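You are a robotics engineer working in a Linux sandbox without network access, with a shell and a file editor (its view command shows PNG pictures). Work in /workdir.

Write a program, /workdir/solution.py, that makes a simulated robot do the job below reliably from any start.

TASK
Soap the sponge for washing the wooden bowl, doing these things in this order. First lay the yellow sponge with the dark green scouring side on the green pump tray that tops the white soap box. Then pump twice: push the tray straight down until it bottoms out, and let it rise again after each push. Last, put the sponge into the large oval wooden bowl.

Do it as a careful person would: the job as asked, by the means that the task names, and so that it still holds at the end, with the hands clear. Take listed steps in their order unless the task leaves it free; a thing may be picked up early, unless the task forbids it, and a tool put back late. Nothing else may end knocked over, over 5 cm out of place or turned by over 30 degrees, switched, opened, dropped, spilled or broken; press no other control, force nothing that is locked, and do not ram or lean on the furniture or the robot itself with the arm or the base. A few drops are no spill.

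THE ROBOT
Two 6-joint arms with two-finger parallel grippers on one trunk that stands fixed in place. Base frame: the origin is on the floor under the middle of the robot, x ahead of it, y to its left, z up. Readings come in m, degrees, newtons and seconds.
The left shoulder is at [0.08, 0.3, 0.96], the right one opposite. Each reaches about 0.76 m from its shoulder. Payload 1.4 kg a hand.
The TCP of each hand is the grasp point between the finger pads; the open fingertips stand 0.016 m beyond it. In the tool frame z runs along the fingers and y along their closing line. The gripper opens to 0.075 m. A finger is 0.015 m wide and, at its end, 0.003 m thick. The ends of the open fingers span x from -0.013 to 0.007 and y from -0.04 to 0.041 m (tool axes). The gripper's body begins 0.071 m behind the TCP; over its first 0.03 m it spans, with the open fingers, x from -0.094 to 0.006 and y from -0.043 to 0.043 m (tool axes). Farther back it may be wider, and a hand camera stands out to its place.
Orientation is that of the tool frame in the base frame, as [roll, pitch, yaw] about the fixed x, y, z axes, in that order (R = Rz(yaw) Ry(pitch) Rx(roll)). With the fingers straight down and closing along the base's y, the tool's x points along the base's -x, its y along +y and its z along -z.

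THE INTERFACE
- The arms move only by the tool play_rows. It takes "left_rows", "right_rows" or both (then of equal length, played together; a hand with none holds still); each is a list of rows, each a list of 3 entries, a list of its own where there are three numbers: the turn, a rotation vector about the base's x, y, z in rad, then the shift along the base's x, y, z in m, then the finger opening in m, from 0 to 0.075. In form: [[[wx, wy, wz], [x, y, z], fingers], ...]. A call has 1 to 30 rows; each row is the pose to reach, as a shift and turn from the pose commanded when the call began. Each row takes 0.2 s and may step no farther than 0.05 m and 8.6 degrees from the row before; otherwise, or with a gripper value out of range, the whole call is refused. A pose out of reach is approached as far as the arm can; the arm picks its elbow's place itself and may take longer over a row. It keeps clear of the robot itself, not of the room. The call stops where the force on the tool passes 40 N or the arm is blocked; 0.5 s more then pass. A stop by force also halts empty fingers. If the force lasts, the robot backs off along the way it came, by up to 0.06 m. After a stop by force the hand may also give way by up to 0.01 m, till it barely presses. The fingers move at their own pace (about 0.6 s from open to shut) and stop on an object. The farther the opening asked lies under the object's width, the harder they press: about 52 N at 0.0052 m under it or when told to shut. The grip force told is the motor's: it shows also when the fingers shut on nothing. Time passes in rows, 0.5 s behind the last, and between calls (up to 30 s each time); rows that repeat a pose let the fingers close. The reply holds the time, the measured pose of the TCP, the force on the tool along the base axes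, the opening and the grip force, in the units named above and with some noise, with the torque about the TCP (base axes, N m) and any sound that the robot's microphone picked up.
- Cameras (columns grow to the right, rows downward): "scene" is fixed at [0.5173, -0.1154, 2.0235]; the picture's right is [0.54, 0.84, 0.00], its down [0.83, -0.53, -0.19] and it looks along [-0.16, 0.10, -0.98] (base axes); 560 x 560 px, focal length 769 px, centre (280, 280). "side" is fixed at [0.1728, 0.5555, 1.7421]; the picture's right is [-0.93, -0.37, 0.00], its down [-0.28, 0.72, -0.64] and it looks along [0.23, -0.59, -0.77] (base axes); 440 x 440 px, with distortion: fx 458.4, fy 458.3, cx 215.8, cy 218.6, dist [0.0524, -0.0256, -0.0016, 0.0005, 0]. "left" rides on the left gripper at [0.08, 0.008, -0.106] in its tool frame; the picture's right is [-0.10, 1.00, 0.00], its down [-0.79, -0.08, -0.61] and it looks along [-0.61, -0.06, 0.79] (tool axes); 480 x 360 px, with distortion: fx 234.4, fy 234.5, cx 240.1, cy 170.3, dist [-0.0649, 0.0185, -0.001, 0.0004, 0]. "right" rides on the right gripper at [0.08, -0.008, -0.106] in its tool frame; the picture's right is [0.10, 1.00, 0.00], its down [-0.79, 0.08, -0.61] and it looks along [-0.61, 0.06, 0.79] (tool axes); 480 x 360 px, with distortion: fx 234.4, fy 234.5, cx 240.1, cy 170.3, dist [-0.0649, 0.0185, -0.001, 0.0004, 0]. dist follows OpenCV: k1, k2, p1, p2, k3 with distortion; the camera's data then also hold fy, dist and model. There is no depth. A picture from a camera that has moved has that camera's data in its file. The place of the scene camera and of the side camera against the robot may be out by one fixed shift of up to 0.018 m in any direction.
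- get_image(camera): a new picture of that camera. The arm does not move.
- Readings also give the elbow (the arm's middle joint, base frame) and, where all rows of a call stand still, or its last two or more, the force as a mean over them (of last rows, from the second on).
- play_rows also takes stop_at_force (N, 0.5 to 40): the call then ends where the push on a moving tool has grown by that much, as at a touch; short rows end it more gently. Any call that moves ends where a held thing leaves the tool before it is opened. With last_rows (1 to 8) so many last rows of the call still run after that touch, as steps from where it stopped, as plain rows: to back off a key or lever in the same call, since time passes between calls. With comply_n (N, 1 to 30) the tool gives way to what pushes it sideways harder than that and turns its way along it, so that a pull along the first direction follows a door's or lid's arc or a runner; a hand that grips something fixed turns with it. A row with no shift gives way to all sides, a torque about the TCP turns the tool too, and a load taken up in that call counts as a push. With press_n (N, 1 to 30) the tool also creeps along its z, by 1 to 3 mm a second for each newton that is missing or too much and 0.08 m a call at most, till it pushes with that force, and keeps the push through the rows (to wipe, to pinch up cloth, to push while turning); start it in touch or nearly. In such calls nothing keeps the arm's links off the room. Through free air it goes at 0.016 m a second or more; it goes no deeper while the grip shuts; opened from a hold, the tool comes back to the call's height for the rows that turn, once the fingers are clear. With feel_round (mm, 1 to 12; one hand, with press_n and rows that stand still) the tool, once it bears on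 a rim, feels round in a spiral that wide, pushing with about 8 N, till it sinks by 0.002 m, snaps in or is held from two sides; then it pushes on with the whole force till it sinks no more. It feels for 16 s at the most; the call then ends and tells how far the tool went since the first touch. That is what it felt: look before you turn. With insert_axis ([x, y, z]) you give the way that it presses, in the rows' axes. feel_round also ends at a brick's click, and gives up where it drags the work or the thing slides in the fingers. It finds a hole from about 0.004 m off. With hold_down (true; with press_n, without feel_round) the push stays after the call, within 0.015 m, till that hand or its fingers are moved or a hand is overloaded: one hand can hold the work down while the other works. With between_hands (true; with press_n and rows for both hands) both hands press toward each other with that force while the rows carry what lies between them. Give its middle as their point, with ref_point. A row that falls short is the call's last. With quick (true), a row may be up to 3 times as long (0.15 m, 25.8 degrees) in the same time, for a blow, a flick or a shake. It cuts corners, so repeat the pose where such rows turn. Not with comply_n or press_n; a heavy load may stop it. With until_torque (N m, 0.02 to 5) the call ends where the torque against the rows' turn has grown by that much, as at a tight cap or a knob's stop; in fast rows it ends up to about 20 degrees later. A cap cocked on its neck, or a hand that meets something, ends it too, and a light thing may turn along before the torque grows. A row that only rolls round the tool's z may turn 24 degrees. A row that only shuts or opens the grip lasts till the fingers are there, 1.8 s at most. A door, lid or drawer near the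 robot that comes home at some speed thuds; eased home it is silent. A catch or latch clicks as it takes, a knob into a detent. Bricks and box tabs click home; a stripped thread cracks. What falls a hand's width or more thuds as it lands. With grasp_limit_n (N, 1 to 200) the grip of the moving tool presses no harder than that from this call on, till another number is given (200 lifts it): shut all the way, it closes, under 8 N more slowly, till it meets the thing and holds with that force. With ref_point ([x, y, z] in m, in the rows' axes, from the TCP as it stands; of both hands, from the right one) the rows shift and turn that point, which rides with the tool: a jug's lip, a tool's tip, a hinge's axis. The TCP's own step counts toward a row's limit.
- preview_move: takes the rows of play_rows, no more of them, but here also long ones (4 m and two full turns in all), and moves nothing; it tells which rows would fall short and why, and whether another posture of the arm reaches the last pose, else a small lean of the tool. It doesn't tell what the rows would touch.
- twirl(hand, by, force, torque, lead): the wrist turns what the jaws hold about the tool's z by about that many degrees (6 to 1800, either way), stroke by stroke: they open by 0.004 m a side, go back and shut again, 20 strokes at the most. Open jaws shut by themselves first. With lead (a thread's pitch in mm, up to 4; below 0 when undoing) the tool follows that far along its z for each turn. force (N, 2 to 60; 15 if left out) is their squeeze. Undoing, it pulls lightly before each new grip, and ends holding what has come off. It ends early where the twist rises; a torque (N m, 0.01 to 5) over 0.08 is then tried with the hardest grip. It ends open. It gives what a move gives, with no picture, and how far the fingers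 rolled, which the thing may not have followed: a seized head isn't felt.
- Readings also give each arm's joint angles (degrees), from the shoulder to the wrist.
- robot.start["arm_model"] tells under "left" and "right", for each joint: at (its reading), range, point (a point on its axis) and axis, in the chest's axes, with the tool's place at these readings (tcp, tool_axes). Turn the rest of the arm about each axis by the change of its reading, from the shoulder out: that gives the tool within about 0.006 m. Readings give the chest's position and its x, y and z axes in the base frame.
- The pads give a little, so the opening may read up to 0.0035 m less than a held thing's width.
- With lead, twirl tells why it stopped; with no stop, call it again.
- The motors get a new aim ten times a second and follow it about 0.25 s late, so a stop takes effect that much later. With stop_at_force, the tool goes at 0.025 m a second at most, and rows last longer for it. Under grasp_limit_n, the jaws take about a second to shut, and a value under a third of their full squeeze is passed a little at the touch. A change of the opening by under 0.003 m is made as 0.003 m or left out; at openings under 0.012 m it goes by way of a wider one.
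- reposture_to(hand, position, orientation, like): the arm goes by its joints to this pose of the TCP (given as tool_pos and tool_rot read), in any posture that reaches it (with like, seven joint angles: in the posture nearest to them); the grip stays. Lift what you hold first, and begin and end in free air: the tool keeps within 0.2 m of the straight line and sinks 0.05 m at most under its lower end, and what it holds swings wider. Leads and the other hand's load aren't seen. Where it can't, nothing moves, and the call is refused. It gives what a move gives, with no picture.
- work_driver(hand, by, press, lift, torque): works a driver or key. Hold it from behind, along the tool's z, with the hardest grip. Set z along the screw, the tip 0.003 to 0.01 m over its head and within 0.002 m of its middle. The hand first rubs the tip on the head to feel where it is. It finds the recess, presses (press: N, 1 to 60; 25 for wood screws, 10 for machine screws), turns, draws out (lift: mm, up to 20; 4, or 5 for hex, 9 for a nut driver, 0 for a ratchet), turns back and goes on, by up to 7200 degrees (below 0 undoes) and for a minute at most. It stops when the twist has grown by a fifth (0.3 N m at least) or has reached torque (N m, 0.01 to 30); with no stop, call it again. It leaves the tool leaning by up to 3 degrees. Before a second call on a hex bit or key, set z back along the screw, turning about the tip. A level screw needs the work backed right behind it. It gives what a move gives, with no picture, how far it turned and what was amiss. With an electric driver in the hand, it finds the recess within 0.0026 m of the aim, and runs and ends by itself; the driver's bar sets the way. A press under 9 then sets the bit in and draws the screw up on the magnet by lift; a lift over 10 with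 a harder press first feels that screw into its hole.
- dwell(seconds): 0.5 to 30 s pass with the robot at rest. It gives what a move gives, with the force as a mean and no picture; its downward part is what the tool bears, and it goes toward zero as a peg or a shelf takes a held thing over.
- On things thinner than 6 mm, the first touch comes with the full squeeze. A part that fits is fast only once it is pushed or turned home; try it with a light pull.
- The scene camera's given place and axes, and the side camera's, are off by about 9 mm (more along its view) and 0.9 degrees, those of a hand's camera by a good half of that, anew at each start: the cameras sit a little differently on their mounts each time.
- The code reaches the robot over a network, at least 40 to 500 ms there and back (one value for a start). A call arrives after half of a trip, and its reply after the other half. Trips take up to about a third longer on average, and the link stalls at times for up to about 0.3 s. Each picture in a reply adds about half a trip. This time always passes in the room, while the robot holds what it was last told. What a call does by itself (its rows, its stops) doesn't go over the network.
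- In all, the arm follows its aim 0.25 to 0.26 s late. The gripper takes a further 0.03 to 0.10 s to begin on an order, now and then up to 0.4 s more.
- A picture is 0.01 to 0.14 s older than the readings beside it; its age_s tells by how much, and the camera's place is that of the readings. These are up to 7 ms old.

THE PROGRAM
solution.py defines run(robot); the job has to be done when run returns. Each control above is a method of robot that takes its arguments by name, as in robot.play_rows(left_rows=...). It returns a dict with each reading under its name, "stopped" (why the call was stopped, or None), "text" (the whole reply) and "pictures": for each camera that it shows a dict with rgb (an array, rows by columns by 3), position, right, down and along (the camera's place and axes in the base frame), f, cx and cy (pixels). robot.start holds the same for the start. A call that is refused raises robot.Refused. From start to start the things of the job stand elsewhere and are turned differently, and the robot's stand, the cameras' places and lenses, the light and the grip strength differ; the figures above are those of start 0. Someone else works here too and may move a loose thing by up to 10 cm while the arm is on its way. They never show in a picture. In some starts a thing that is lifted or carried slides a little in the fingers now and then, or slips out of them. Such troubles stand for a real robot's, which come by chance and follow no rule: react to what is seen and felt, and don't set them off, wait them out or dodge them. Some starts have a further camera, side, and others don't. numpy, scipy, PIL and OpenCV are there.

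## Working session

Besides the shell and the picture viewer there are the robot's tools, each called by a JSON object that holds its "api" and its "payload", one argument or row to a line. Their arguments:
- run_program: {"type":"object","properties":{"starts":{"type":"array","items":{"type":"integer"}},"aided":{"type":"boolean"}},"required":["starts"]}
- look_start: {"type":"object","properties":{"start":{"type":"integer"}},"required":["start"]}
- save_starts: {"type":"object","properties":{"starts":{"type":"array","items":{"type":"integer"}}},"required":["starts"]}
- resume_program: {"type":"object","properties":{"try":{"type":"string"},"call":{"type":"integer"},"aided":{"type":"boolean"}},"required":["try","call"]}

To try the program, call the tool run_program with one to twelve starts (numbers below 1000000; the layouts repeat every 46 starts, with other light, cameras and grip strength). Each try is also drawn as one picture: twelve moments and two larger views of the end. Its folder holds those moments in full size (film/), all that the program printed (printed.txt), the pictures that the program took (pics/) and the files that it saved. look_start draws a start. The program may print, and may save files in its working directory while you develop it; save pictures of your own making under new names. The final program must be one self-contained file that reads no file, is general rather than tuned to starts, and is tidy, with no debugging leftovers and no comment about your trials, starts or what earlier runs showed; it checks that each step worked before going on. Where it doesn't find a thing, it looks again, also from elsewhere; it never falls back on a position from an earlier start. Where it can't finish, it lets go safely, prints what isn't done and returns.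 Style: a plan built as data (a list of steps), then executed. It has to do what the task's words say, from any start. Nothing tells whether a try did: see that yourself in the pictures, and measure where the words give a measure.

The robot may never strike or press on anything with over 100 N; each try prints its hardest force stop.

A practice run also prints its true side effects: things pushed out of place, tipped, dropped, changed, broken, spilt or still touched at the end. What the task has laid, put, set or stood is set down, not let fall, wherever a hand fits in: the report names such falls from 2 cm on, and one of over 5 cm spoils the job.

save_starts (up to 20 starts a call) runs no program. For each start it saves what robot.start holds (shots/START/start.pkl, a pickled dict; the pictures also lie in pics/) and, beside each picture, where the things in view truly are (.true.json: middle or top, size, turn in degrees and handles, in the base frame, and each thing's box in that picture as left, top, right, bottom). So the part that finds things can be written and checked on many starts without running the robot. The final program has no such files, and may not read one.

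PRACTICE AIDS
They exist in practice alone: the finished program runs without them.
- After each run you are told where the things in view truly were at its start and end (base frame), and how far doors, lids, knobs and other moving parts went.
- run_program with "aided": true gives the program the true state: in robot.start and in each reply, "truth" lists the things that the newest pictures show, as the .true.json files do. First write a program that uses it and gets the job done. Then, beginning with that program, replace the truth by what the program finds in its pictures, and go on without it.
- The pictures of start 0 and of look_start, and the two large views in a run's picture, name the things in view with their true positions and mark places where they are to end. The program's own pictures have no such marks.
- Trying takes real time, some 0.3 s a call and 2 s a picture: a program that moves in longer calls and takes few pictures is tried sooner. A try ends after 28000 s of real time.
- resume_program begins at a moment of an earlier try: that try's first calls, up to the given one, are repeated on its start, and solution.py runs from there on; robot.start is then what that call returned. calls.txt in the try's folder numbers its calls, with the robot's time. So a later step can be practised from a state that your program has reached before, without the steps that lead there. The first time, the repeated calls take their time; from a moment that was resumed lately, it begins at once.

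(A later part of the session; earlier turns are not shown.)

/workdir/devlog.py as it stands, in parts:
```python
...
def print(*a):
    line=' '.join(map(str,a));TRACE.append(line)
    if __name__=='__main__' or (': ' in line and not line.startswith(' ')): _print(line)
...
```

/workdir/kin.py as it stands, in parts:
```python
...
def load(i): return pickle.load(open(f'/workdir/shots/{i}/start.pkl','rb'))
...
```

```bash
cd /workdir && cat k_move.py k_view.py; cat devlog.py; cat dump.py tt.py show.py
```

```text
# ---------------------------------------------------------------- moving
def eased(count):
    """Shares of the way for so many rows, gentle at both ends."""
    t = np.arange(1, count + 1) / count
    return t - np.sin(2 * np.pi * t) / (2 * np.pi) * 0.8


def route(room, hand, start, goal, gap, held):
    """Dense joint path from start to goal, bent to keep clear of everything; a held sponge stays low over the worktop."""
    rng = np.random.default_rng(0)
    t = np.linspace(0, 1, 33)[:, None]
    bumps = np.stack([np.sin(np.pi * t), np.sin(2 * np.pi * t), np.sin(np.pi * t) ** 0.5])[..., 0]
    spread = np.array([0.5, 0.25, 0.25])[:, None] * [0.3, 0.5, 0.5, 0.5, 0.4, 0.6]

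    def paths(weights):
        return start + (goal - start) * t + bumps.T @ weights

    def rate(q):
        centres, free = room.clearance(hand, q, gap, held, with_sponge=held is None)
        allowed = np.minimum(np.minimum(free[:, :1] + 0.25 * t, free[:, -1:] + 0.25 * (1 - t)), 0.035)
        short = np.maximum(allowed - free, 0).max(2)
        past = np.maximum(np.maximum(JOINT_LOW + 0.03 - q, q - JOINT_HIGH + 0.03), 0)[:, 1:-1].sum((1, 2))
        straight = np.maximum(np.minimum(0.6, q[:, [0, -1], 2].min(1))[:, None] - q[..., 2], 0).sum(1)
        length = np.linalg.norm(np.diff(centres, axis=1), axis=-1).mean(2).sum(1)
        x, _, z = np.moveaxis(centres[:, :, 0], -1, 0)
        astray = np.maximum(z - z[:, [0, -1]].max(), 0) + 2 * np.maximum(x[:, [0, -1]].min() - x, 0)
        cost = length + 3 * astray.mean(1) * (held is not None) + 600 * (short ** 2).sum(1) + 5 * past + straight
        return cost, (np.minimum(allowed, 0) - free).max((1, 2))

    best = np.zeros((3, 6))
    for scale in (1.0, 0.5, 0.3, 0.2, 0.12, 0.07):
        weights = best + np.concatenate([np.zeros((1, 3, 6)), rng.normal(0, scale, (90, 3, 6)) * spread])
        cost, depth = rate(paths(weights))
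        best = weights[cost.argmin()]
    if depth[cost.argmin()] > 0.008:
        raise Setback(f"no clear way for the {hand} arm")
    return paths(best)


class Arm:
    """One arm's controls, in terms of the hand's true pose as far as it is known."""

    def __init__(self, link, room, hand):
        self.link, self.room, self.hand = link, room, hand
        self.gap = OPEN
        self.held = None

    def __getitem__(self, reading):
        return np.array(self.link.state[f"{self.hand}_{reading}"], float)

    @property
    def reading(self):
        return Pose(self["tool_pos"], Rotation.from_euler("xyz", self["tool_rot"], degrees=True).as_matrix())

    @property
    def tool(self):
        return self.room.as_true(self.hand, self.reading)

    @property
    def joints(self):
        angles = np.radians(np.delete(self["joint angles"], 2) - [0, 0, 0, 0, 90, 0])
        return angles * [-SIDE[self.hand], 1, 1, 1, -SIDE[self.hand], -SIDE[self.hand]]

    def play(self, readings, gap=None, rest=0):
        """Lead the hand through poses as the motors read them, a row each; tells why it was stopped, if it was."""
        self.gap = self.gap if gap is None else gap
        origin = self.reading
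        order = list(range(len(readings.pos))) + [-1] * rest
        for first in range(0, len(order), 30):
            part = readings[order[first:first + 30]]
            turns = Rotation.from_matrix(part.rot @ origin.rot.T).as_rotvec()
            rows = [[w.tolist(), (p - origin.pos).tolist(), float(self.gap)] for w, p in zip(turns, part.pos)]
            stopped = self.link.play(self.hand, rows)
            if stopped:
                return stopped
            origin = part[-1]
        return None

    def reaches(self, tool):
        q, slack = self.room.joints_for(self.hand, tool)
        return (slack > 0) & (q[..., 2] > LEAST_ELBOW)

    def line(self, goal, step=0.01, gap=None, rest=0):
        """Go straight to a pose, or to one a little nearer the shoulder if it lies too far out."""
        nearer = np.arange(0, 0.05, 0.002)[:, None] * level_unit(arm_base(self.hand) - goal.pos)
        goal = goal.shifted(nearer[self.reaches(goal.shifted(nearer)).argmax()])
        now, goal = self.reading, self.room.as_read(self.hand, goal)
        shift, swing = goal.pos - now.pos, Rotation.from_matrix(goal.rot @ now.rot.T).as_rotvec()
        share = eased(int(max(np.linalg.norm(shift) / step, np.linalg.norm(swing) / 0.06)) + 1)[:, None]
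        return self.play(Pose(now.pos + share * shift, spin_of(share * swing) @ now.rot), gap, rest)

    def settle(self, goal, within, tries=3):
        """Take up what the soft joints have left short."""
        for _ in range(tries):
            if np.linalg.norm(goal.pos - self.tool.pos) < within and angle_between(goal.rot, self.tool.rot) < 0.03 + 3 * within:
                break
            self.check(self.line(goal, 0.005))

    def move(self, goal, within=0.002):
        self.check(self.line(goal, 0.008))
        self.settle(goal, within)

    def sink(self, goal, within=0.003):
        """Come down to a pose, or stay where the hand comes to rest below it; tells how much of the order is left unspent."""
        unspent = 0.0
        for _ in range(3):
            self.check(self.line(goal, 0.006))
            unspent += max(self.tool.pos[2] - goal.pos[2], 0)
            if self.tool.pos[2] < goal.pos[2] + within:
                break
        return unspent

    def set_on(self, goal):
        """Come down until the load is borne, and stop leaning on it."""
        unspent = self.sink(goal)
        self.check(self.line(self.tool.shifted(unspent * UP)))

    def follow(self, path, gap=None, step=0.025):
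        pos, rot, _ = forward(self.hand, path)
        effort = np.max([np.linalg.norm(np.diff(pos, axis=0), axis=1) / step, angle_between(rot[1:], rot[:-1]) / 0.075,
                         np.abs(np.diff(path, axis=0)).max(1) / 0.085], 0)
        done = np.append(0, np.cumsum(effort + 1e-6))
        marks = eased(int(done[-1]) + 2) * done[-1]
        q = np.column_stack([np.interp(marks, done, joint) for joint in path.T])
        return self.play(Pose(*forward(self.hand, q)[:2]), gap)

    def go(self, q, gap=None):
        """Travel to these joint angles, round whatever is in the way."""
        path = route(self.room, self.hand, self.joints, q, OPEN if self.held is None else PINCH, self.held)
        self.check(self.follow(path, gap))
        self.settle(self.room.as_true(self.hand, Pose(*forward(self.hand, q)[:2])), 0.008, 2)

    def grip(self, gap):
        self.play(self.reading[None], gap, rest=4)

    def holding(self):
        return self["grip_force"] > 2.5 and self["finger_gap"] > 0.015

    def check(self, stopped):
        if self.held is not None and not self.holding():
            self.held = None
            self.grip(OPEN)
            raise Setback("the sponge slipped out of the hand")
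        if stopped:
            raise Setback(f"the {self.hand} arm was stopped: {stopped}")


class Link:
    """The calls to the robot, and its latest readings."""

    def __init__(self, robot):
        self.robot = robot
        self.state = robot.start

    def play(self, hand, rows):
        self.state = self.robot.play_rows(**{f"{hand}_rows": rows})
        return self.state["stopped"]

    def picture(self, camera):
        return self.robot.get_image(camera=camera)["pictures"][camera]


# ---------------------------------------------------------------- pictures
def spin_of(vec):
    return Rotation.from_rotvec(vec).as_matrix()


def hull_order(pixels):
    return cv2.convexHull(pixels.astype(np.float32), returnPoints=False)[:, 0]


def outside_by(corners, pixels):
    """Signed distance of pixels from the convex hull of the corners."""
    ring = corners[hull_order(corners)]
    edges = np.roll(ring, -1, 0) - ring
    normals = edges[:, ::-1] * [1, -1] / np.maximum(np.linalg.norm(edges, axis=1, keepdims=True), 1e-9)
    return (pixels @ normals.T - np.sum(ring * normals, 1)).max(1)


def camera_pose(picture):
    u, _, vt = np.linalg.svd(np.array([picture["right"], picture["down"], picture["along"]], float))
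    return Pose(np.array(picture["position"], float), (u @ vt).T)


class View:
    """A picture with its camera. Pixels are 'flat' once the lens distortion is taken out."""

    def __init__(self, picture, camera, tool=None):
        self.pos, self.axes = camera.pos, camera.rot.T
        self.focal = np.array([picture["f"], picture.get("fy", picture["f"])], float)
        self.centre = np.array([picture["cx"], picture["cy"]], float)
        self.dist = np.array(picture.get("dist", np.zeros(5)), float)
        self.rgb = cv2.GaussianBlur(np.asarray(picture["rgb"], np.float32) / 255, (0, 0), 0.8)
        self.hue, self.sat, self.val = np.moveaxis(cv2.cvtColor(self.rgb, cv2.COLOR_RGB2HSV), -1, 0)
        self.white = max(np.percentile(self.val, 92), 0.5)
        self.hidden = np.zeros(self.val.shape, bool)
        self.carried = np.zeros(self.val.shape, bool)
        self.tool = tool
        self.pivot = self.pos if tool is None else tool.pos
        self.doubt = np.repeat([0.007, 0.011] if tool is None else [0.007, 0.05], 3)

    def skew(self, error):
        """What a pose error of the camera, in units of its doubt, does to the world that it sees."""
        shift, rot = error[:3] * self.doubt[:3], spin_of(error[3:] * self.doubt[3:])
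        return Pose(self.pivot - rot @ self.pivot + shift, rot)

    def depth(self, points):
        return (points - self.pos) @ self.axes[2]

    def project_flat(self, points):
        local = (points - self.pos) @ self.axes.T
        return local[..., :2] / np.maximum(local[..., 2:], 0.02) * self.focal + self.centre

    def project(self, points):
        x, y = np.moveaxis(np.clip((self.project_flat(points) - self.centre) / self.focal, -1.6, 1.6), -1, 0)
        k1, k2, p1, p2, k3 = self.dist
        r2 = x * x + y * y
        gain = 1 + r2 * (k1 + r2 * (k2 + r2 * k3))
        bent = [x * gain + 2 * p1 * x * y + p2 * (r2 + 2 * x * x), y * gain + p1 * (r2 + 2 * y * y) + 2 * p2 * x * y]
        return np.stack(bent, -1) * self.focal + self.centre

    def flatten(self, pixels):
        matrix = np.array([[self.focal[0], 0, self.centre[0]], [0, self.focal[1], self.centre[1]], [0, 0, 1]])
        pixels = np.asarray(pixels, float).reshape(-1, 1, 2)
        return cv2.undistortPoints(pixels, matrix, self.dist, P=matrix).reshape(-1, 2)

    def on_level(self, pixels, height, near=None):
        """Where the rays through these pixels meet a level plane; rays that only graze it end beside the point near."""
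        xy = (self.flatten(pixels) - self.centre) / self.focal
        rays = np.column_stack([xy, np.ones(len(xy))]) @ self.axes
        rays /= np.linalg.norm(rays, axis=1, keepdims=True)
        fall, pull = np.minimum(rays[:, 2], -0.05), 0.0 if near is None else 0.03
        beside = 0.0 if near is None else rays @ (near - self.pos)
        return self.pos + rays * (((height - self.pos[2]) * fall + pull * beside) / (fall ** 2 + pull))[:, None]

    def ahead(self):
        """For each pixel, how far ahead of the robot it lies at the height of the bowl's rim."""
        rows, columns = np.indices(self.val.shape).reshape(2, -1)
        return self.on_level(np.column_stack([columns, rows]), WORKTOP + BOWL[2])[:, 0].reshape(self.val.shape)

    def mint(self):
        """How much each pixel looks like the soaped sponge, which is a paler and lighter green than the tray."""
        red, green = self.rgb[..., 0], self.rgb[..., 1]
        greenness = np.interp(self.hue, [65, 90, 155, 180], [0, 1, 1, 0]) * np.interp(self.sat, [0.08, 0.18], [0, 1])
        return (greenness * np.interp(red / (green + 1e-3), [0.35, 0.75], [0, 1]) * np.sqrt(red / self.white)).astype(np.float32)

    def sample(self, image, pixels):
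        pixels = np.asarray(pixels, np.float32)
        return cv2.remap(image, pixels[..., 0], pixels[..., 1], cv2.INTER_LINEAR, borderMode=cv2.BORDER_REPLICATE)

    def rim(self, points, count=100):
        """Points spread evenly along the outline that a convex body shows, and their outward normals in the picture."""
        ring = points[hull_order(self.project_flat(points))]
        ring = np.vstack([ring, ring[:1]])
        run = np.append(0, np.cumsum(np.linalg.norm(np.diff(self.project_flat(ring), axis=0), axis=1)))
        rim = np.column_stack([np.interp(np.arange(count) * run[-1] / count, run, axis) for axis in ring.T])
        along = np.roll(self.project(rim), -1, 0) - np.roll(self.project(rim), 1, 0)
        return rim, along[:, ::-1] * [1, -1] / np.maximum(np.linalg.norm(along, axis=1, keepdims=True), 1e-9)

    def silhouette(self, points):
        mask = np.zeros(self.val.shape, np.uint8)
        cv2.fillPoly(mask, [np.round(self.project(self.rim(points)[0]) * 8).astype(np.int32)], 1, shift=3)
        return mask > 0

    def covered_by(self, centres, radii):
        mask = np.zeros(self.val.shape, np.uint8)
        for pixel, radius, depth in zip(self.project(centres), radii, self.depth(centres)):
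            if depth > 1.2 * radius:
                cv2.circle(mask, np.round(pixel).astype(int).tolist(), int(self.focal[0] * radius / depth), 1, -1)
        return mask > 0

    def outline(self, blob, hidden, most=120):
        """Flat pixels on a convex blob's edge, without dents, the picture's border and what borders on hidden pixels."""
        contours = cv2.findContours(blob.astype(np.uint8), cv2.RETR_EXTERNAL, cv2.CHAIN_APPROX_NONE)[0]
        contour = np.vstack([c[:, 0] for c in contours]).astype(float)
        along = np.roll(contour, -4, 0) - np.roll(contour, 4, 0)
        normal = along[:, ::-1] * [-1, 1] / np.maximum(np.linalg.norm(along, axis=1, keepdims=True), 1e-9)
        steps = np.arange(-2.5, 3.1, 0.5)
        colours = self.sample(self.rgb, contour[:, None] + normal[:, None] * steps[:, None])
        slope = np.linalg.norm(np.diff(colours, axis=1), axis=2) ** 3 + 1e-12
        edge = contour + normal * (slope @ (steps[:-1] + 0.25) / slope.sum(1))[:, None]
        keep = np.all((contour > 2) & (contour < np.array(blob.shape[::-1]) - 3), 1)
        keep &= outside_by(contour, contour) > -2.5
        keep &= self.sample(hidden.astype(np.float32), (contour + 4 * normal)[None])[0] < 0.5
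        edge = edge[keep]
        return self.flatten(edge[:: max(1, len(edge) // most)]) if len(edge) else edge

    def coloured(self, hue_from, hue_to, sat, val):
        return (self.hue > hue_from) & (self.hue < hue_to) & (self.sat > sat) & (self.val > val * self.white)


MOUNT_SHIFTS = np.column_stack(grid(*[np.arange(-0.015, 0.0151, 0.00125)] * 3))


def fingertip_fit(view):
    """How well each shift of a hand camera on its mount lays the open fingertips on edges in its picture."""
    light = np.sqrt(view.val)
    score = np.zeros(len(MOUNT_SHIFTS))
    for side in (-1, 1):
        ends = [(x, side * (OPEN / 2 + 0.0005 + y), z) for z, xs, thick in FINGER_END for x in xs for y in (0, thick)]
        rim, normal = view.rim(view.tool.carry(np.array(ends)), 60)
        tip = view.tool.local(rim)[:, 2] > -0.012
        pixels = view.project(rim[tip] - (MOUNT_SHIFTS @ view.tool.rot.T)[:, None])
        step = view.sample(light, pixels + 1.5 * normal[tip]) - view.sample(light, pixels - 1.5 * normal[tip])
        score += np.clip(step, -0.05, 0.3).mean(1)
    return score


import pickle, traceback
np.set_printoptions(precision=3, suppress=True, linewidth=200)
_print=print;TRACE=[]
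def print(*a):
    line=' '.join(map(str,a));TRACE.append(line)
    if __name__=='__main__' or (': ' in line and not line.startswith(' ')): _print(line)
class Logged:
    def __init__(s,robot):
        s._r=robot;s.start=robot.start;s.Refused=robot.Refused;s.log=[('start',{},robot.start)];s.T={};s.note(robot.start);s.n=0
    def note(s,rep):
        for t in rep.get('truth',[]): s.T[t['name']]=t
    def __getattr__(s,name):
        f=getattr(s._r,name)
        def call(**k):
            rep=f(**k);s.log.append((name,k,rep));s.note(rep);s.n+=1;return rep
        return call
    def mark(s,*a): s.log.append(('mark',a,{}));print('==',len(s.log)-1,'#%d'%s.n,*a)
    def save(s):
        pickle.dump(s.log,open('log.pkl','wb'));open('trace.txt','w').write('\n'.join(TRACE)+'\n')
        tr=[t['now'] for _,_,r in s.log for t in r.get('truth',[]) if t['name']=='soap caddy tray'];peaks=[];m=0
        for v in tr+[0]:
            if v>0.0015: m=max(m,v)
            elif m: peaks.append(round(m*1000,1));m=0
        if tr: _print('tray peaks',peaks)
    def before(s,arm,goal):
        t=s.true('sponge')
        print('  %d before g%.1f off %s'%(len(s.log),arm['grip_force'],((arm.tool.pos-goal.pos)@t.rot*1000).round(1) if t else ''),t and t.pos)
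    def tray(s): return s.T.get('soap caddy tray',{}).get('now')
    def true(s,name):
        T=s.T
        if name=='sponge':
            if 'sponge' not in T: return None
            c=np.array(T['sponge']['corners']);e=c[1]-c[0];f=c[2]-c[1];e=e if np.linalg.norm(e[:2])>np.linalg.norm(f[:2]) else f
            return Pose(np.array(T['sponge']['centre']),turn(2,np.arctan2(e[1],e[0])))
        t=T.get('washing-up soap caddy' if name=='box' else 'wooden dough bowl')
        return t and Pose(np.array(t['centre'][:2]+[t['foot_top_z'][0]]),turn(2,np.radians(t['yaw'])))
    def saw(s,eyes,groups,views,found=()):
        o='  %d saw'%(len(s.log)-1);rec={}
        for n,g in groups.items():
            p=getattr(eyes.room,n);t=s.true(n)
            o+=' %s %s'%(n,'/'.join('%.2f'%x.merit for x in g))
            o+=' d%s %.0f°'%(((p.pos-t.pos)*1000).round().astype(int),(np.degrees(p.yaw-t.yaw)+90)%180-90) if t else ' %s %.0f°'%(p.pos,np.degrees(p.yaw))
            rec[n]=[(next(c for c,v in views.items() if v is x.view),x.merit,x.view.project(x.view.rim((x.skew@x.pose).carry(SHAPES[x.shape]))[0])) for x in g]
        hs=[h for h in HANDS if h in views]
        if len(hs)==1 and groups:
            m=eyes.room.misread[hs[0]];w=np.degrees(Rotation.from_matrix(m.rot).as_rotvec())
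            o+=' mis z%.0f %s'%(m.pos[2]*1000,w.round().astype(int));rec['mis']=(hs[0],m.pos,w,eyes.arms[hs[0]].joints,{n:(getattr(eyes.room,n).pos,s.true(n) and s.true(n).pos) for n in groups})
        if not groups: o+=' NONE '+' '.join('%.2f'%x.merit for x in found[:5])
        print(o+(' S' if eyes.soaped else ''));s.log.append(('saw',rec,{}))
    def glanced(s,eyes,hand,thing,view,shift,fit):
        p=(view.tool@eyes.arms[hand].tool.inverted()@getattr(eyes.room,thing)).shifted(shift)
        print('  %d glance %s %.2f %s'%(len(s.log)-1,thing,fit,(shift@getattr(eyes.room,thing).rot*1000).round().astype(int)))
        s.log.append(('saw',{thing:[(hand,fit,view.project(view.rim(p.carry(SHAPES[SHOWN_BY[thing][-1]]))[0]))]},{}))
    def hold(s,what,arm):
        t=s.true('sponge');o='  %d %s %s g%.1f %.0fmm'%(len(s.log),what,arm.hand[0],arm['grip_force'],1000*arm['finger_gap'])
        if t: o+=' true-believed %s top %.0f at %s'%(((t.pos-(arm.tool@arm.held).pos)*1000).round().astype(int),1000*(s.T['sponge']['top_z']-t.pos[2]),t.pos)
        print(o);s.get_image(camera=arm.hand)
_run=run
def run(robot):
    robot=Logged(robot)
    try: _run(robot)
    finally:
        robot.save()
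import pickle,sys,numpy as np
np.set_printoptions(precision=3,suppress=True,linewidth=220)
L=pickle.load(open(sys.argv[1]+'/log.pkl','rb'));a=int(sys.argv[2]);b=int(sys.argv[3]) if len(sys.argv)>3 else None
T={};n=0
for i,(name,k,r) in enumerate(L):
    if name not in('mark','start'): n+=1
    for t in r.get('truth',[]): T[t['name']]=t
    if i not in range(len(L))[a:b]: continue
    tr=(T['sponge']['centre'],T.get('soap caddy tray',{}).get('now')) if 'sponge' in T else ''
    if name=='mark': print(i,'==',*k)
    elif name=='get_image': print(i,f'#{n}','pic',k['camera'])
    elif name=='play_rows':
        h='left' if 'left_rows' in k else 'right';rows=k[h+'_rows']
        print(i,f'#{n}',h[0],len(rows),np.array(rows[-1][1]),'->',np.array(r[h+'_tool_pos']),np.delete(r[h+'_joint angles'],2).round().astype(int),'F',r[h+'_wrist_force'],'g',r[h+'_finger_gap'],r[h+'_grip_force'],*tr,(r['stopped'] or '')[:70])
import pickle,sys,numpy as np
L=pickle.load(open(sys.argv[1]+'/log.pkl','rb'))
for i in range(int(sys.argv[2]),int(sys.argv[3])):
    name,k,r=L[i]
    if 'truth' in r:
        print(i,name,r.get('time_s'),[(t['name'][:12],t.get('centre'),t.get('yaw'),t.get('top_z')) for t in r['truth'] if t['name'] in sys.argv[4:] ])
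import pickle,sys,numpy as np,cv2
# show.py ncols run:idx,idx ...   (idx of a get_image; draws the fit that follows it)
n=int(sys.argv[1]);ims=[];H=300
for a in sys.argv[2:]:
    d,ix=a.split(':');L=pickle.load(open(f'runs/{d}/log.pkl','rb'))
    for i in map(int,ix.split(',')):
        while L[i][0]!='get_image': i+=1
        c=L[i][1]['camera'];im=np.array(L[i][2]['pictures'][c]['rgb'],np.uint8)[:,:,::-1].copy()
        j=i
        while j<len(L) and L[j][0]=='get_image': j+=1
        if j<len(L) and L[j][0]=='saw':
            for th,g in L[j][1].items():
                if th=='mis': continue
                for cam,m,p in g:
                    if cam==c: cv2.polylines(im,[p.round().astype(np.int32)],True,(255,0,255),1)
        im=cv2.resize(im,(int(im.shape[1]*H/im.shape[0]),H),interpolation=cv2.INTER_AREA);cv2.putText(im,f'{d} {i}',(3,H-6),0,0.5,(255,0,255),1);ims.append(im)
rows=[np.hstack(ims[k:k+n]) for k in range(0,len(ims),n)];W=max(r.shape[1] for r in rows)
cv2.imwrite('view/a.png',np.vstack([np.pad(r,((0,0),(0,W-r.shape[1]),(0,0))) for r in rows]))
```

```bash
cd /workdir && ls runs/022_start57; cat runs/022_start57/trace.txt | head -80; echo; echo ------; cat runs/022_start60/trace.txt | head -90
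```

```text
calls.txt
film
film.png
log.pkl
pics
printed.txt
solution.py
trace.txt
== 1 #0 find the sponge, the soap box and the bowl
  13 saw box 0.64/0.87/0.84/0.67 d[3 2 2] 1° bowl 0.83/0.78/0.74/0.65 d[3 1 0] 0° sponge 0.96/0.89/0.86/0.84 d[3 1 0] 0°
== 15 #12 lay the sponge on the tray
fetch left 7.8 40.0 0.0 relay right 14.6
  18 saw sponge 0.90 d[4 1 0] -1° mis z7 [ 0 -1 -1]
  off [13.  3. 22.] 2.0
  22 saw sponge 0.89 d[ 2 -1  0] -1° mis z7 [ 0 -2  0]
  off [1. 1. 0.] 1.0
  25 glance sponge 0.98 [1 0 0]
  lateral 0.0
  28 before g0.1 off [-0.5 -0.6  1.6] [0.449 0.004 0.926]
  29 before g5.1 off [-0.4 -0.1  2.1] [0.448 0.004 0.927]
  31 gripped l g7.6 35mm true-believed [-2  1 -4] top 20 at [0.448 0.004 0.936]
  33 lifted l g8.1 33mm true-believed [-3  0 -3] top 20 at [0.447 0.004 0.97 ]
seat 10 7.0
  36 vantage l g7.7 33mm true-believed [ 4 -2 -1] top 20 at [0.527 0.314 1.084]
  37 saw box 0.71 d[-4  3  1] -0° mis z7 [ 2  0 -1]
seat 10 7.0
  42 glance box 0.87 [ 2 -1 -1]
  44 release l g8.3 33mm true-believed [ 4  0 -2] top 20 at [0.616 0.227 0.988]
  48 saw sponge 0.62 d[ -42 -194  201] 16° mis z2 [0 8 0] S
lay the sponge on the tray: the sponge or the soap box has been moved
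  61 saw box 0.81/0.85/0.75/0.53 d[1 0 1] 1° bowl 0.90/0.81/0.75/0.65 d[4 1 0] 1° sponge 0.45 d[ -72 -191  201] 25° S
fetch left 2.9 50.0 0.013 relay left inf
  65 saw NONE  S
lay the sponge on the tray: the sponge is not to be seen where it was
  77 saw box 0.81/0.78/0.75/0.58 d[-2  7  8] 1° bowl 0.90/0.83/0.78/0.65 d[2 8 2] 1° sponge 0.31/0.31 d[ -45 -192  192] 24° S
fetch left inf 61.0 0.026 relay left inf
sweep inf left [ 0.056 -0.021 -0.   ] 10.000000000000197
lay the sponge on the tray: the sponge lies out of reach
  88 saw box 0.80/0.84/0.75/0.71 d[0 7 8] 1° bowl 0.90/0.80/0.75/0.65 d[3 8 2] 1° sponge 0.35/0.28 d[ -45 -192  193] 23° S
fetch left inf 61.0 0.026 relay left inf
sweep inf left [ 0.056 -0.022 -0.   ] 10.000000000000085
lay the sponge on the tray: the sponge lies out of reach
  99 saw box 0.81/0.83/0.75/0.62 d[0 7 8] 1° bowl 0.81/0.79/0.75/0.65 d[4 8 2] 1° sponge 0.32/0.29 d[ -43 -192  192] 24° S
fetch left inf 61.0 0.026 relay left inf
sweep inf left [ 0.056 -0.021 -0.   ] 9.999999999999902
lay the sponge on the tray: the sponge lies out of reach
  108 saw box 0.82/0.83/0.75/0.61 d[0 8 8] 1° bowl 0.82/0.82/0.78/0.65 d[4 8 2] 1° sponge 0.32/0.29 d[ -44 -192  192] 24° S
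fetch left inf 61.0 0.026 relay left inf
sweep inf left [ 0.056 -0.021 -0.   ] 9.99999999999994
lay the sponge on the tray: the sponge lies out of reach
  119 saw box 0.81/0.86/0.75/0.62 d[-1  8  8] 1° bowl 0.90/0.80/0.79/0.65 d[3 8 2] 1° sponge 0.35/0.28 d[ -44 -192  192] 25° S
fetch left inf 61.0 0.026 relay left inf
sweep inf left [ 0.056 -0.021 -0.   ] 9.999999999999975
lay the sponge on the tray: the sponge lies out of reach
Not done: lay the sponge on the tray; pump the first time; pump the second time; put the sponge into the bowl; take the hands clear

------
== 1 #0 find the sponge, the soap box and the bowl
  13 saw box 0.86/0.75/0.74/0.64 d[ 4  0 -2] 1° bowl 0.83/0.77/0.67/0.62 d[8 2 1] 0° sponge 0.93/0.91/0.81/0.56 d[6 1 1] 0°
== 15 #12 lay the sponge on the tray
fetch left 2.1 40.0 0.0 relay right 8.9
  19 saw sponge 0.71 d[-10 -14   1] -0° mis z8 [-2  0  0]
  off [ 8.  8. 29.] 3.0
  24 saw sponge 0.91 d[-11 -15   1] -0° mis z9 [-2  0  0]
  off [1. 0. 2.] 0.0
  29 glance sponge 0.98 [1 1 1]
  lateral -0.6
  33 before g0.0 off [ 0.2  1.2 -0.2] [ 0.467 -0.037  0.926]
  34 before g9.5 off [ 0.2  0.7 -0.6] [ 0.468 -0.038  0.927]
  36 gripped l g16.7 32mm true-believed [13 13 -1] top 17 at [ 0.468 -0.038  0.936]
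  38 lifted l g16.3 32mm true-believed [13 13 -1] top 17 at [ 0.467 -0.037  0.96 ]
seat 0 0.0
  40 vantage l g16.1 32mm true-believed [7 9 2] top 18 at [0.462 0.188 1.007]
  41 saw box 0.67 d[-7 -7 -1] 0° mis z12 [-1 -2  0]
seat 0 0.0
  46 glance box 0.00 [0 0 0]
seat 0 0.0
  51 vantage l g16.5 32mm true-believed [10 12  7] top 18 at [0.452 0.181 1.02 ]
  52 saw box 0.82 d[ -7 -11  -2] 0° mis z9 [-1 -2  0]
seat 0 0.0
  57 release l g16.5 32mm true-believed [ 8 10  2] top 18 at [0.543 0.135 0.981]
  61 saw sponge 0.42 d[-11  -7 -24] 0° mis z28 [-3 -2  0]
== 63 #52 pump the first time
  66 saw sponge 0.82 d[-79 114  50] 1° mis z20 [ 1 -2  0] S
  push left tilt 25: 30.2 mm 1.5 N -0.0
  74 saw sponge 0.64 d[-75 123  48] 0° mis z20 [-1  0  0] S
== 76 #62 pump the second time
  78 saw sponge 0.55 d[-73 127  48] -0° mis z19 [-2  1 -1] S
  push left tilt 25: 31.9 mm -0.4 N -0.0
  86 saw sponge 0.51 d[-73 126  48] -1° mis z17 [-2  1  0] S
== 88 #71 put the sponge into the bowl
fetch right 12.7 60.0 -0.013 relay left 21.4
  92 saw NONE  S
put the sponge into the bowl: the sponge is not to be seen where it was
  103 saw box 0.87/0.74/0.74/0.71 d[2 3 0] 1° bowl 0.84/0.80/0.70/0.61 d[7 5 1] 0° sponge 0.49 d[-27 155  -1] -87° S
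fetch left inf 61.0 0.026 relay left inf
sweep inf left [-0.019  0.057 -0.   ] 9.999999999999975
put the sponge into the bowl: the sponge lies out of reach
  112 saw box 0.87/0.77/0.71/0.69 d[-1  2 -1] 1° bowl 0.84/0.77/0.66/0.62 d[5 5 0] 1° sponge 0.51 d[-81 101  27] -16° S
fetch left inf 61.0 0.026 relay left inf
sweep inf left [-0.06   0.001 -0.   ] 10.000000000000158
put the sponge into the bowl: the sponge lies out of reach
  121 saw box 0.87/0.72/0.72/0.67 d[ 0  1 -1] 1° bowl 0.84/0.76/0.67/0.62 d[5 4 1] 1° sponge 0.49 d[-86 108  27] 3° S
fetch left inf 61.0 0.026 relay left inf
sweep inf left [-0.057 -0.019 -0.   ] 10.000000000000012
put the sponge into the bowl: the sponge lies out of reach
  130 saw box 0.87/0.73/0.71/0.65 d[ 1  1 -1] 1° bowl 0.84/0.82/0.68/0.61 d[6 4 1] 0° sponge 0.49 d[-83 106  27] 11° S
fetch left inf 61.0 0.026 relay left inf
sweep inf left [-0.054 -0.026 -0.   ] 10.000000000000012
put the sponge into the bowl: the sponge lies out of reach
  139 saw box 0.87/0.74/0.71/0.71 d[-1  3 -1] 1° bowl 0.84/0.75/0.66/0.62 d[4 6 0] 1° sponge 0.47 d[-80 101  27] -15° S
fetch left inf 61.0 0.026 relay left inf
sweep inf left [-0.06  -0.001 -0.   ] 9.999999999999867
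put the sponge into the bowl: the sponge lies out of reach
  148 saw box 0.87/0.71/0.70/0.69 d[ 0  2 -1] 1° bowl 0.62/0.84/0.77/0.66 d[5 4 1] 1° sponge 0.48 d[-80 101  27] -15° S
fetch left inf 61.0 0.026 relay left inf
sweep inf left [-0.06  -0.001 -0.   ] 10.000000000000012
put the sponge into the bowl: the sponge lies out of reach
  157 saw box 0.87/0.74/0.71/0.71 d[-1  2 -1] 1° bowl 0.62/0.84/0.77/0.65 d[4 5 1] 1° sponge 0.53 d[-81 102  27] -15° S
fetch left inf 61.0 0.026 relay left inf
sweep inf left [-0.06  -0.001 -0.   ] 9.999999999999975
put the sponge into the bowl: the sponge lies out of reach
Not done: put the sponge into the bowl; take the hands clear
```

```bash
cd /workdir && python3 tt.py runs/022_start57 33 52 sponge "washing-up soap caddy"; python3 dump.py runs/022_start57 33 50; python3 show.py 3 022_start57:36,37,41,42,44,47 ; cat runs/022_start57/printed.txt | tail -5
```

```text
33 get_image None [('sponge', [0.447, 0.004, 0.97], None, 0.99), ('washing-up s', [0.614, 0.227, 0.932], 9.0, None)]
34 play_rows 62.4 [('sponge', [0.526, 0.311, 1.072], None, 1.091), ('washing-up s', [0.614, 0.227, 0.932], 9.0, None)]
35 play_rows 63.8 [('sponge', [0.527, 0.314, 1.084], None, 1.104), ('washing-up s', [0.614, 0.227, 0.932], 9.0, None)]
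36 get_image None [('sponge', [0.527, 0.314, 1.084], None, 1.104), ('washing-up s', [0.614, 0.227, 0.932], 9.0, None)]
37 get_image None [('sponge', [0.527, 0.314, 1.084], None, 1.104), ('washing-up s', [0.614, 0.227, 0.932], 9.0, None)]
39 play_rows 67.0 [('sponge', [0.598, 0.235, 1.017], None, 1.037), ('washing-up s', [0.614, 0.227, 0.932], 9.0, None)]
40 play_rows 68.3 [('sponge', [0.601, 0.23, 1.006], None, 1.025), ('washing-up s', [0.614, 0.227, 0.932], 9.0, None)]
41 play_rows 70.1 [('sponge', [0.616, 0.227, 0.988], None, 1.008), ('washing-up s', [0.614, 0.227, 0.932], 9.0, None)]
42 get_image None [('sponge', [0.616, 0.227, 0.988], None, 1.008), ('washing-up s', [0.614, 0.227, 0.932], 9.0, None)]
44 get_image None [('sponge', [0.616, 0.227, 0.988], None, 1.008), ('washing-up s', [0.614, 0.227, 0.932], 9.0, None)]
45 play_rows 72.8 [('sponge', [0.703, 0.37, 0.786], None, 0.831), ('washing-up s', [0.666, 0.17, 0.93], 4.0, None)]
46 play_rows 74.3 [('sponge', [0.701, 0.37, 0.773], None, 0.805), ('washing-up s', [0.666, 0.17, 0.93], 4.0, None)]
47 play_rows 75.9 [('sponge', [0.701, 0.37, 0.773], None, 0.805), ('washing-up s', [0.666, 0.17, 0.93], 4.0, None)]
48 get_image None [('sponge', [0.701, 0.37, 0.773], None, 0.805), ('washing-up s', [0.666, 0.17, 0.93], 4.0, None)]
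50 play_rows 88.1 [('sponge', [0.701, 0.37, 0.773], None, 0.805), ('washing-up s', [0.666, 0.17, 0.93], 4.0, None)]
51 play_rows 89.2 [('sponge', [0.701, 0.37, 0.773], None, 0.805), ('washing-up s', [0.666, 0.17, 0.93], 4.0, None)]
33 #31 pic left
34 #32 l 29 [0.072 0.312 0.111] -> [0.521 0.313 1.086] [ 0 19 65 57 95  7] F [2.4, -1.1, 2.3] g 0.0331 8.1 [0.526, 0.311, 1.072] -0.0 
35 #33 l 3 [0.    0.004 0.011] -> [0.523 0.316 1.098] [-1 19 63 57 95  7] F [-1.4, -0.8, -2.6] g 0.0331 7.7 [0.527, 0.314, 1.084] -0.0 
36 #34 pic left
37 #35 pic left
39 #37 l 7 [ 0.074 -0.088 -0.077] -> [0.593 0.233 1.031] [ 10  37  50  54 104  14] F [0.0, -0.1, 0.7] g 0.0331 7.8 [0.598, 0.235, 1.017] -0.0 
40 #38 l 3 [ 0.004 -0.005 -0.01 ] -> [0.597 0.228 1.019] [ 11  38  50  53 104  14] F [-9.5, 2.2, -4.1] g 0.0331 8.1 [0.601, 0.23, 1.006] -0.0 
41 #39 l 5 [ 0.013  0.002 -0.022] -> [0.611 0.227 1.002] [ 10  41  50  50 104  13] F [-1.9, 0.5, 0.2] g 0.0331 8.3 [0.616, 0.227, 0.988] -0.0 
42 #40 pic left
44 #42 pic left
45 #43 l 5 [0. 0. 0.] -> [0.612 0.226 1.001] [ 11  41  50  50 104  13] F [-0.2, -0.5, 2.2] g 0.0746 0.1 [0.703, 0.37, 0.786] -0.0 
46 #44 l 4 [-0.013 -0.002  0.033] -> [0.602 0.226 1.019] [ 11  41  46  56 104  13] F [3.3, -0.1, 0.2] g 0.0746 0.1 [0.701, 0.37, 0.773] -0.0 
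47 #45 l 4 [-0.011 -0.003  0.038] -> [0.59  0.223 1.06 ] [ 12  41  37  64 104  14] F [2.7, 0.0, -0.7] g 0.0746 0.0 [0.701, 0.37, 0.773] -0.0 
48 #46 pic left
lay the sponge on the tray: the sponge lies out of reach
lay the sponge on the tray: the sponge lies out of reach
lay the sponge on the tray: the sponge lies out of reach
Not done: lay the sponge on the tray; pump the first time; pump the second time; put the sponge into the bowl; take the hands clear
tray peaks []
```

View /workdir/view/a.png

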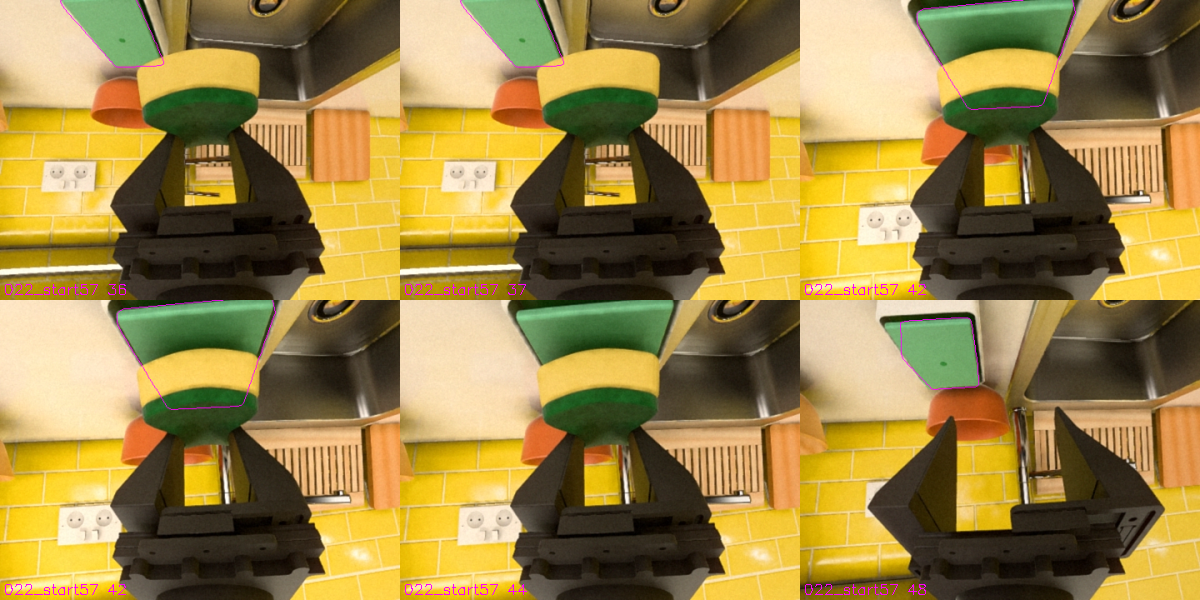

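```bash
cd /workdir && ls runs/022_start57/film; sed -n 36,50p runs/022_start57/calls.txt; python3 - <<'E'
import pickle
L=pickle.load(open('runs/022_start57/log.pkl','rb'))
for i in (41,44,45,46):
    print(i,L[i][2]['text'][:1500]);print([ (t['name'],t.get('centre'),t.get('now')) for t in L[i][2]['truth']])
E
```

```text
00_0s.png
01_15s.png
02_40s.png
03_52s.png
04_74s.png
05_98s.png
06_125s.png
07_137s.png
08_169s.png
09_192s.png
10_221s.png
11_243s.png
36 70.7 s get_image
37 72.8 s play_rows
38 74.3 s play_rows
39 75.9 s play_rows
40 76.2 s get_image
41 88.1 s play_rows
42 89.2 s play_rows
43 90.3 s play_rows
44 91.5 s play_rows
45 98.4 s play_rows
46 99.5 s play_rows
47 100.7 s play_rows
48 101.9 s play_rows
49 102.1 s get_image
50 102.4 s get_image
41 time_s: 70.1
left_tool_pos: [0.6114, 0.2273, 1.0019]
left_tool_rot: [177.5, 40.8, -173.5]
left_wrist_force: [-1.9, 0.5, 0.2]
left_moment: [-0.02, 0.05, 0.05]
left_finger_gap: 0.0331
left_grip_force: 8.3
left_joint angles: [10.5, 40.9, 0.0, 50.5, 49.7, 103.5, 13.2]
left_elbow: [0.2488, 0.2651, 1.16]
right_tool_pos: [0.1849, -0.3004, 1.0636]
right_tool_rot: [-179.6, 23.5, -179.5]
right_wrist_force: [0.6, 0.6, -0.6]
right_moment: [0.04, -0.02, 0.04]
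right_finger_gap: 0.075
right_grip_force: 0.1
right_joint angles: [0.2, -38.3, 0.0, 109.8, 85.0, 90.3, -0.2]
right_elbow: [-0.084, -0.3009, 1.1671]
left joints allow a turn about the tool's z of: [130.0, -100.0]
chest position: [-0.0, 0.0001, 0.96]
chest axes: [[1.0, 0.0, 0.0], [0.0, 1.0, 0.0], [0.0, 0.0, 1.0]]
[('sponge', [0.616, 0.227, 0.988], None), ('washing-up soap caddy', [0.614, 0.227, 0.932], None), ('soap caddy tray', [0.614, 0.227, 0.956], -0.0), ('wooden dough bowl', [0.74, -0.166, 0.962], None), ('terracotta bowl', [0.83, 0.19, 0.953], None), ('kitchen tap lever', [0.927, 0.329, 1.162], -0.0), ('linen top drawer', [0.603, -0.056, 0.755], 0.0), ('splashback socket switch', [0.977, 0.008, 1.142], -7.0)]
44 taken
[('sponge', [0.616, 0.227, 0.988], None), ('washing-up soap caddy', [0.614, 0.227, 0.932], None), ('soap caddy tray', [0.614, 0.227, 0.956], -0.0), ('wooden dough bowl', [0.74, -0.166, 0.962], None), ('terracotta bowl', [0.83, 0.19, 0.953], None), ('kitchen tap lever', [0.927, 0.329, 1.162], -0.0), ('linen top drawer', [0.603, -0.056, 0.755], 0.0), ('splashback socket switch', [0.977, 0.008, 1.142], -7.0)]
45 time_s: 72.8
left_tool_pos: [0.6121, 0.2263, 1.0012]
left_tool_rot: [177.4, 40.9, -173.7]
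left_wrist_force: [-0.2, -0.5, 2.2]
left_mean force: [-0.8, -0.05, 0.79]
left_moment: [0.01, 0.05, 0.01]
left_finger_gap: 0.0746
left_grip_force: 0.1
left_joint angles: [10.6, 41.0, 0.0, 50.5, 49.5, 103.5, 13.0]
left_elbow: [0.2499, 0.265, 1.1592]
right_tool_pos: [0.1849, -0.3004, 1.0636]
right_tool_rot: [-179.6, 23.5, -179.5]
right_wrist_force: [-0.6, -0.4, -0.9]
right_mean force: [0.02, 0.27, -0.15]
right_moment: [0.02, -0.01, -0.05]
right_finger_gap: 0.075
right_grip_force: 0.1
right_joint angles: [0.2, -38.3, 0.0, 109.8, 85.0, 90.3, -0.3]
right_elbow: [-0.084, -0.3009, 1.1671]
left joints allow a turn about the tool's z of: [130.0, -100.0]
chest position: [-0.0, 0.0001, 0.96]
chest axes: [[1.0, 0.0, 0.0], [0.0, 1.0, 0.0], [0.0, 0.0, 1.0]]
heard: thud
[('sponge', [0.703, 0.37, 0.786], None), ('washing-up soap caddy', [0.666, 0.17, 0.93], None), ('soap caddy tray', [0.666, 0.17, 0.954], -0.0), ('wooden dough bowl', [0.74, -0.166, 0.962], None), ('terracotta bowl', [0.83, 0.19, 0.953], None), ('kitchen tap lever', [0.927, 0.329, 1.162], -0.0), ('linen top drawer', [0.603, -0.056, 0.755], 0.0), ('splashback socket switch', [0.977, 0.008, 1.142], -7.0)]
46 time_s: 74.3
left_tool_pos: [0.6018, 0.226, 1.0191]
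left_tool_rot: [176.9, 39.7, -174.2]
left_wrist_force: [3.3, -0.1, 0.2]
left_moment: [-0.02, 0.02, -0.05]
left_finger_gap: 0.0746
left_grip_force: 0.1
left_joint angles: [10.8, 40.9, 0.0, 45.8, 55.5, 103.6, 13.1]
left_elbow: [0.2491, 0.264, 1.1598]
right_tool_pos: [0.1849, -0.3004, 1.0636]
right_tool_rot: [-179.6, 23.5, -179.5]
right_wrist_force: [-0.6, -0.1, -0.4]
right_moment: [-0.04, -0.02, -0.01]
right_finger_gap: 0.075
right_grip_force: 0.1
right_joint angles: [0.2, -38.3, 0.0, 109.8, 85.0, 90.3, -0.3]
right_elbow: [-0.084, -0.3009, 1.1671]
left joints allow a turn about the tool's z of: [130.0, -100.0]
chest position: [-0.0, 0.0001, 0.96]
chest axes: [[1.0, 0.0, 0.0], [0.0, 1.0, 0.0], [0.0, 0.0, 1.0]]
[('sponge', [0.701, 0.37, 0.773], None), ('washing-up soap caddy', [0.666, 0.17, 0.93], None), ('soap caddy tray', [0.666, 0.17, 0.954], -0.0), ('wooden dough bowl', [0.74, -0.166, 0.962], None), ('terracotta bowl', [0.83, 0.19, 0.953], None), ('kitchen tap lever', [0.927, 0.329, 1.162], -0.0), ('linen top drawer', [0.603, -0.056, 0.755], 0.0)]
```

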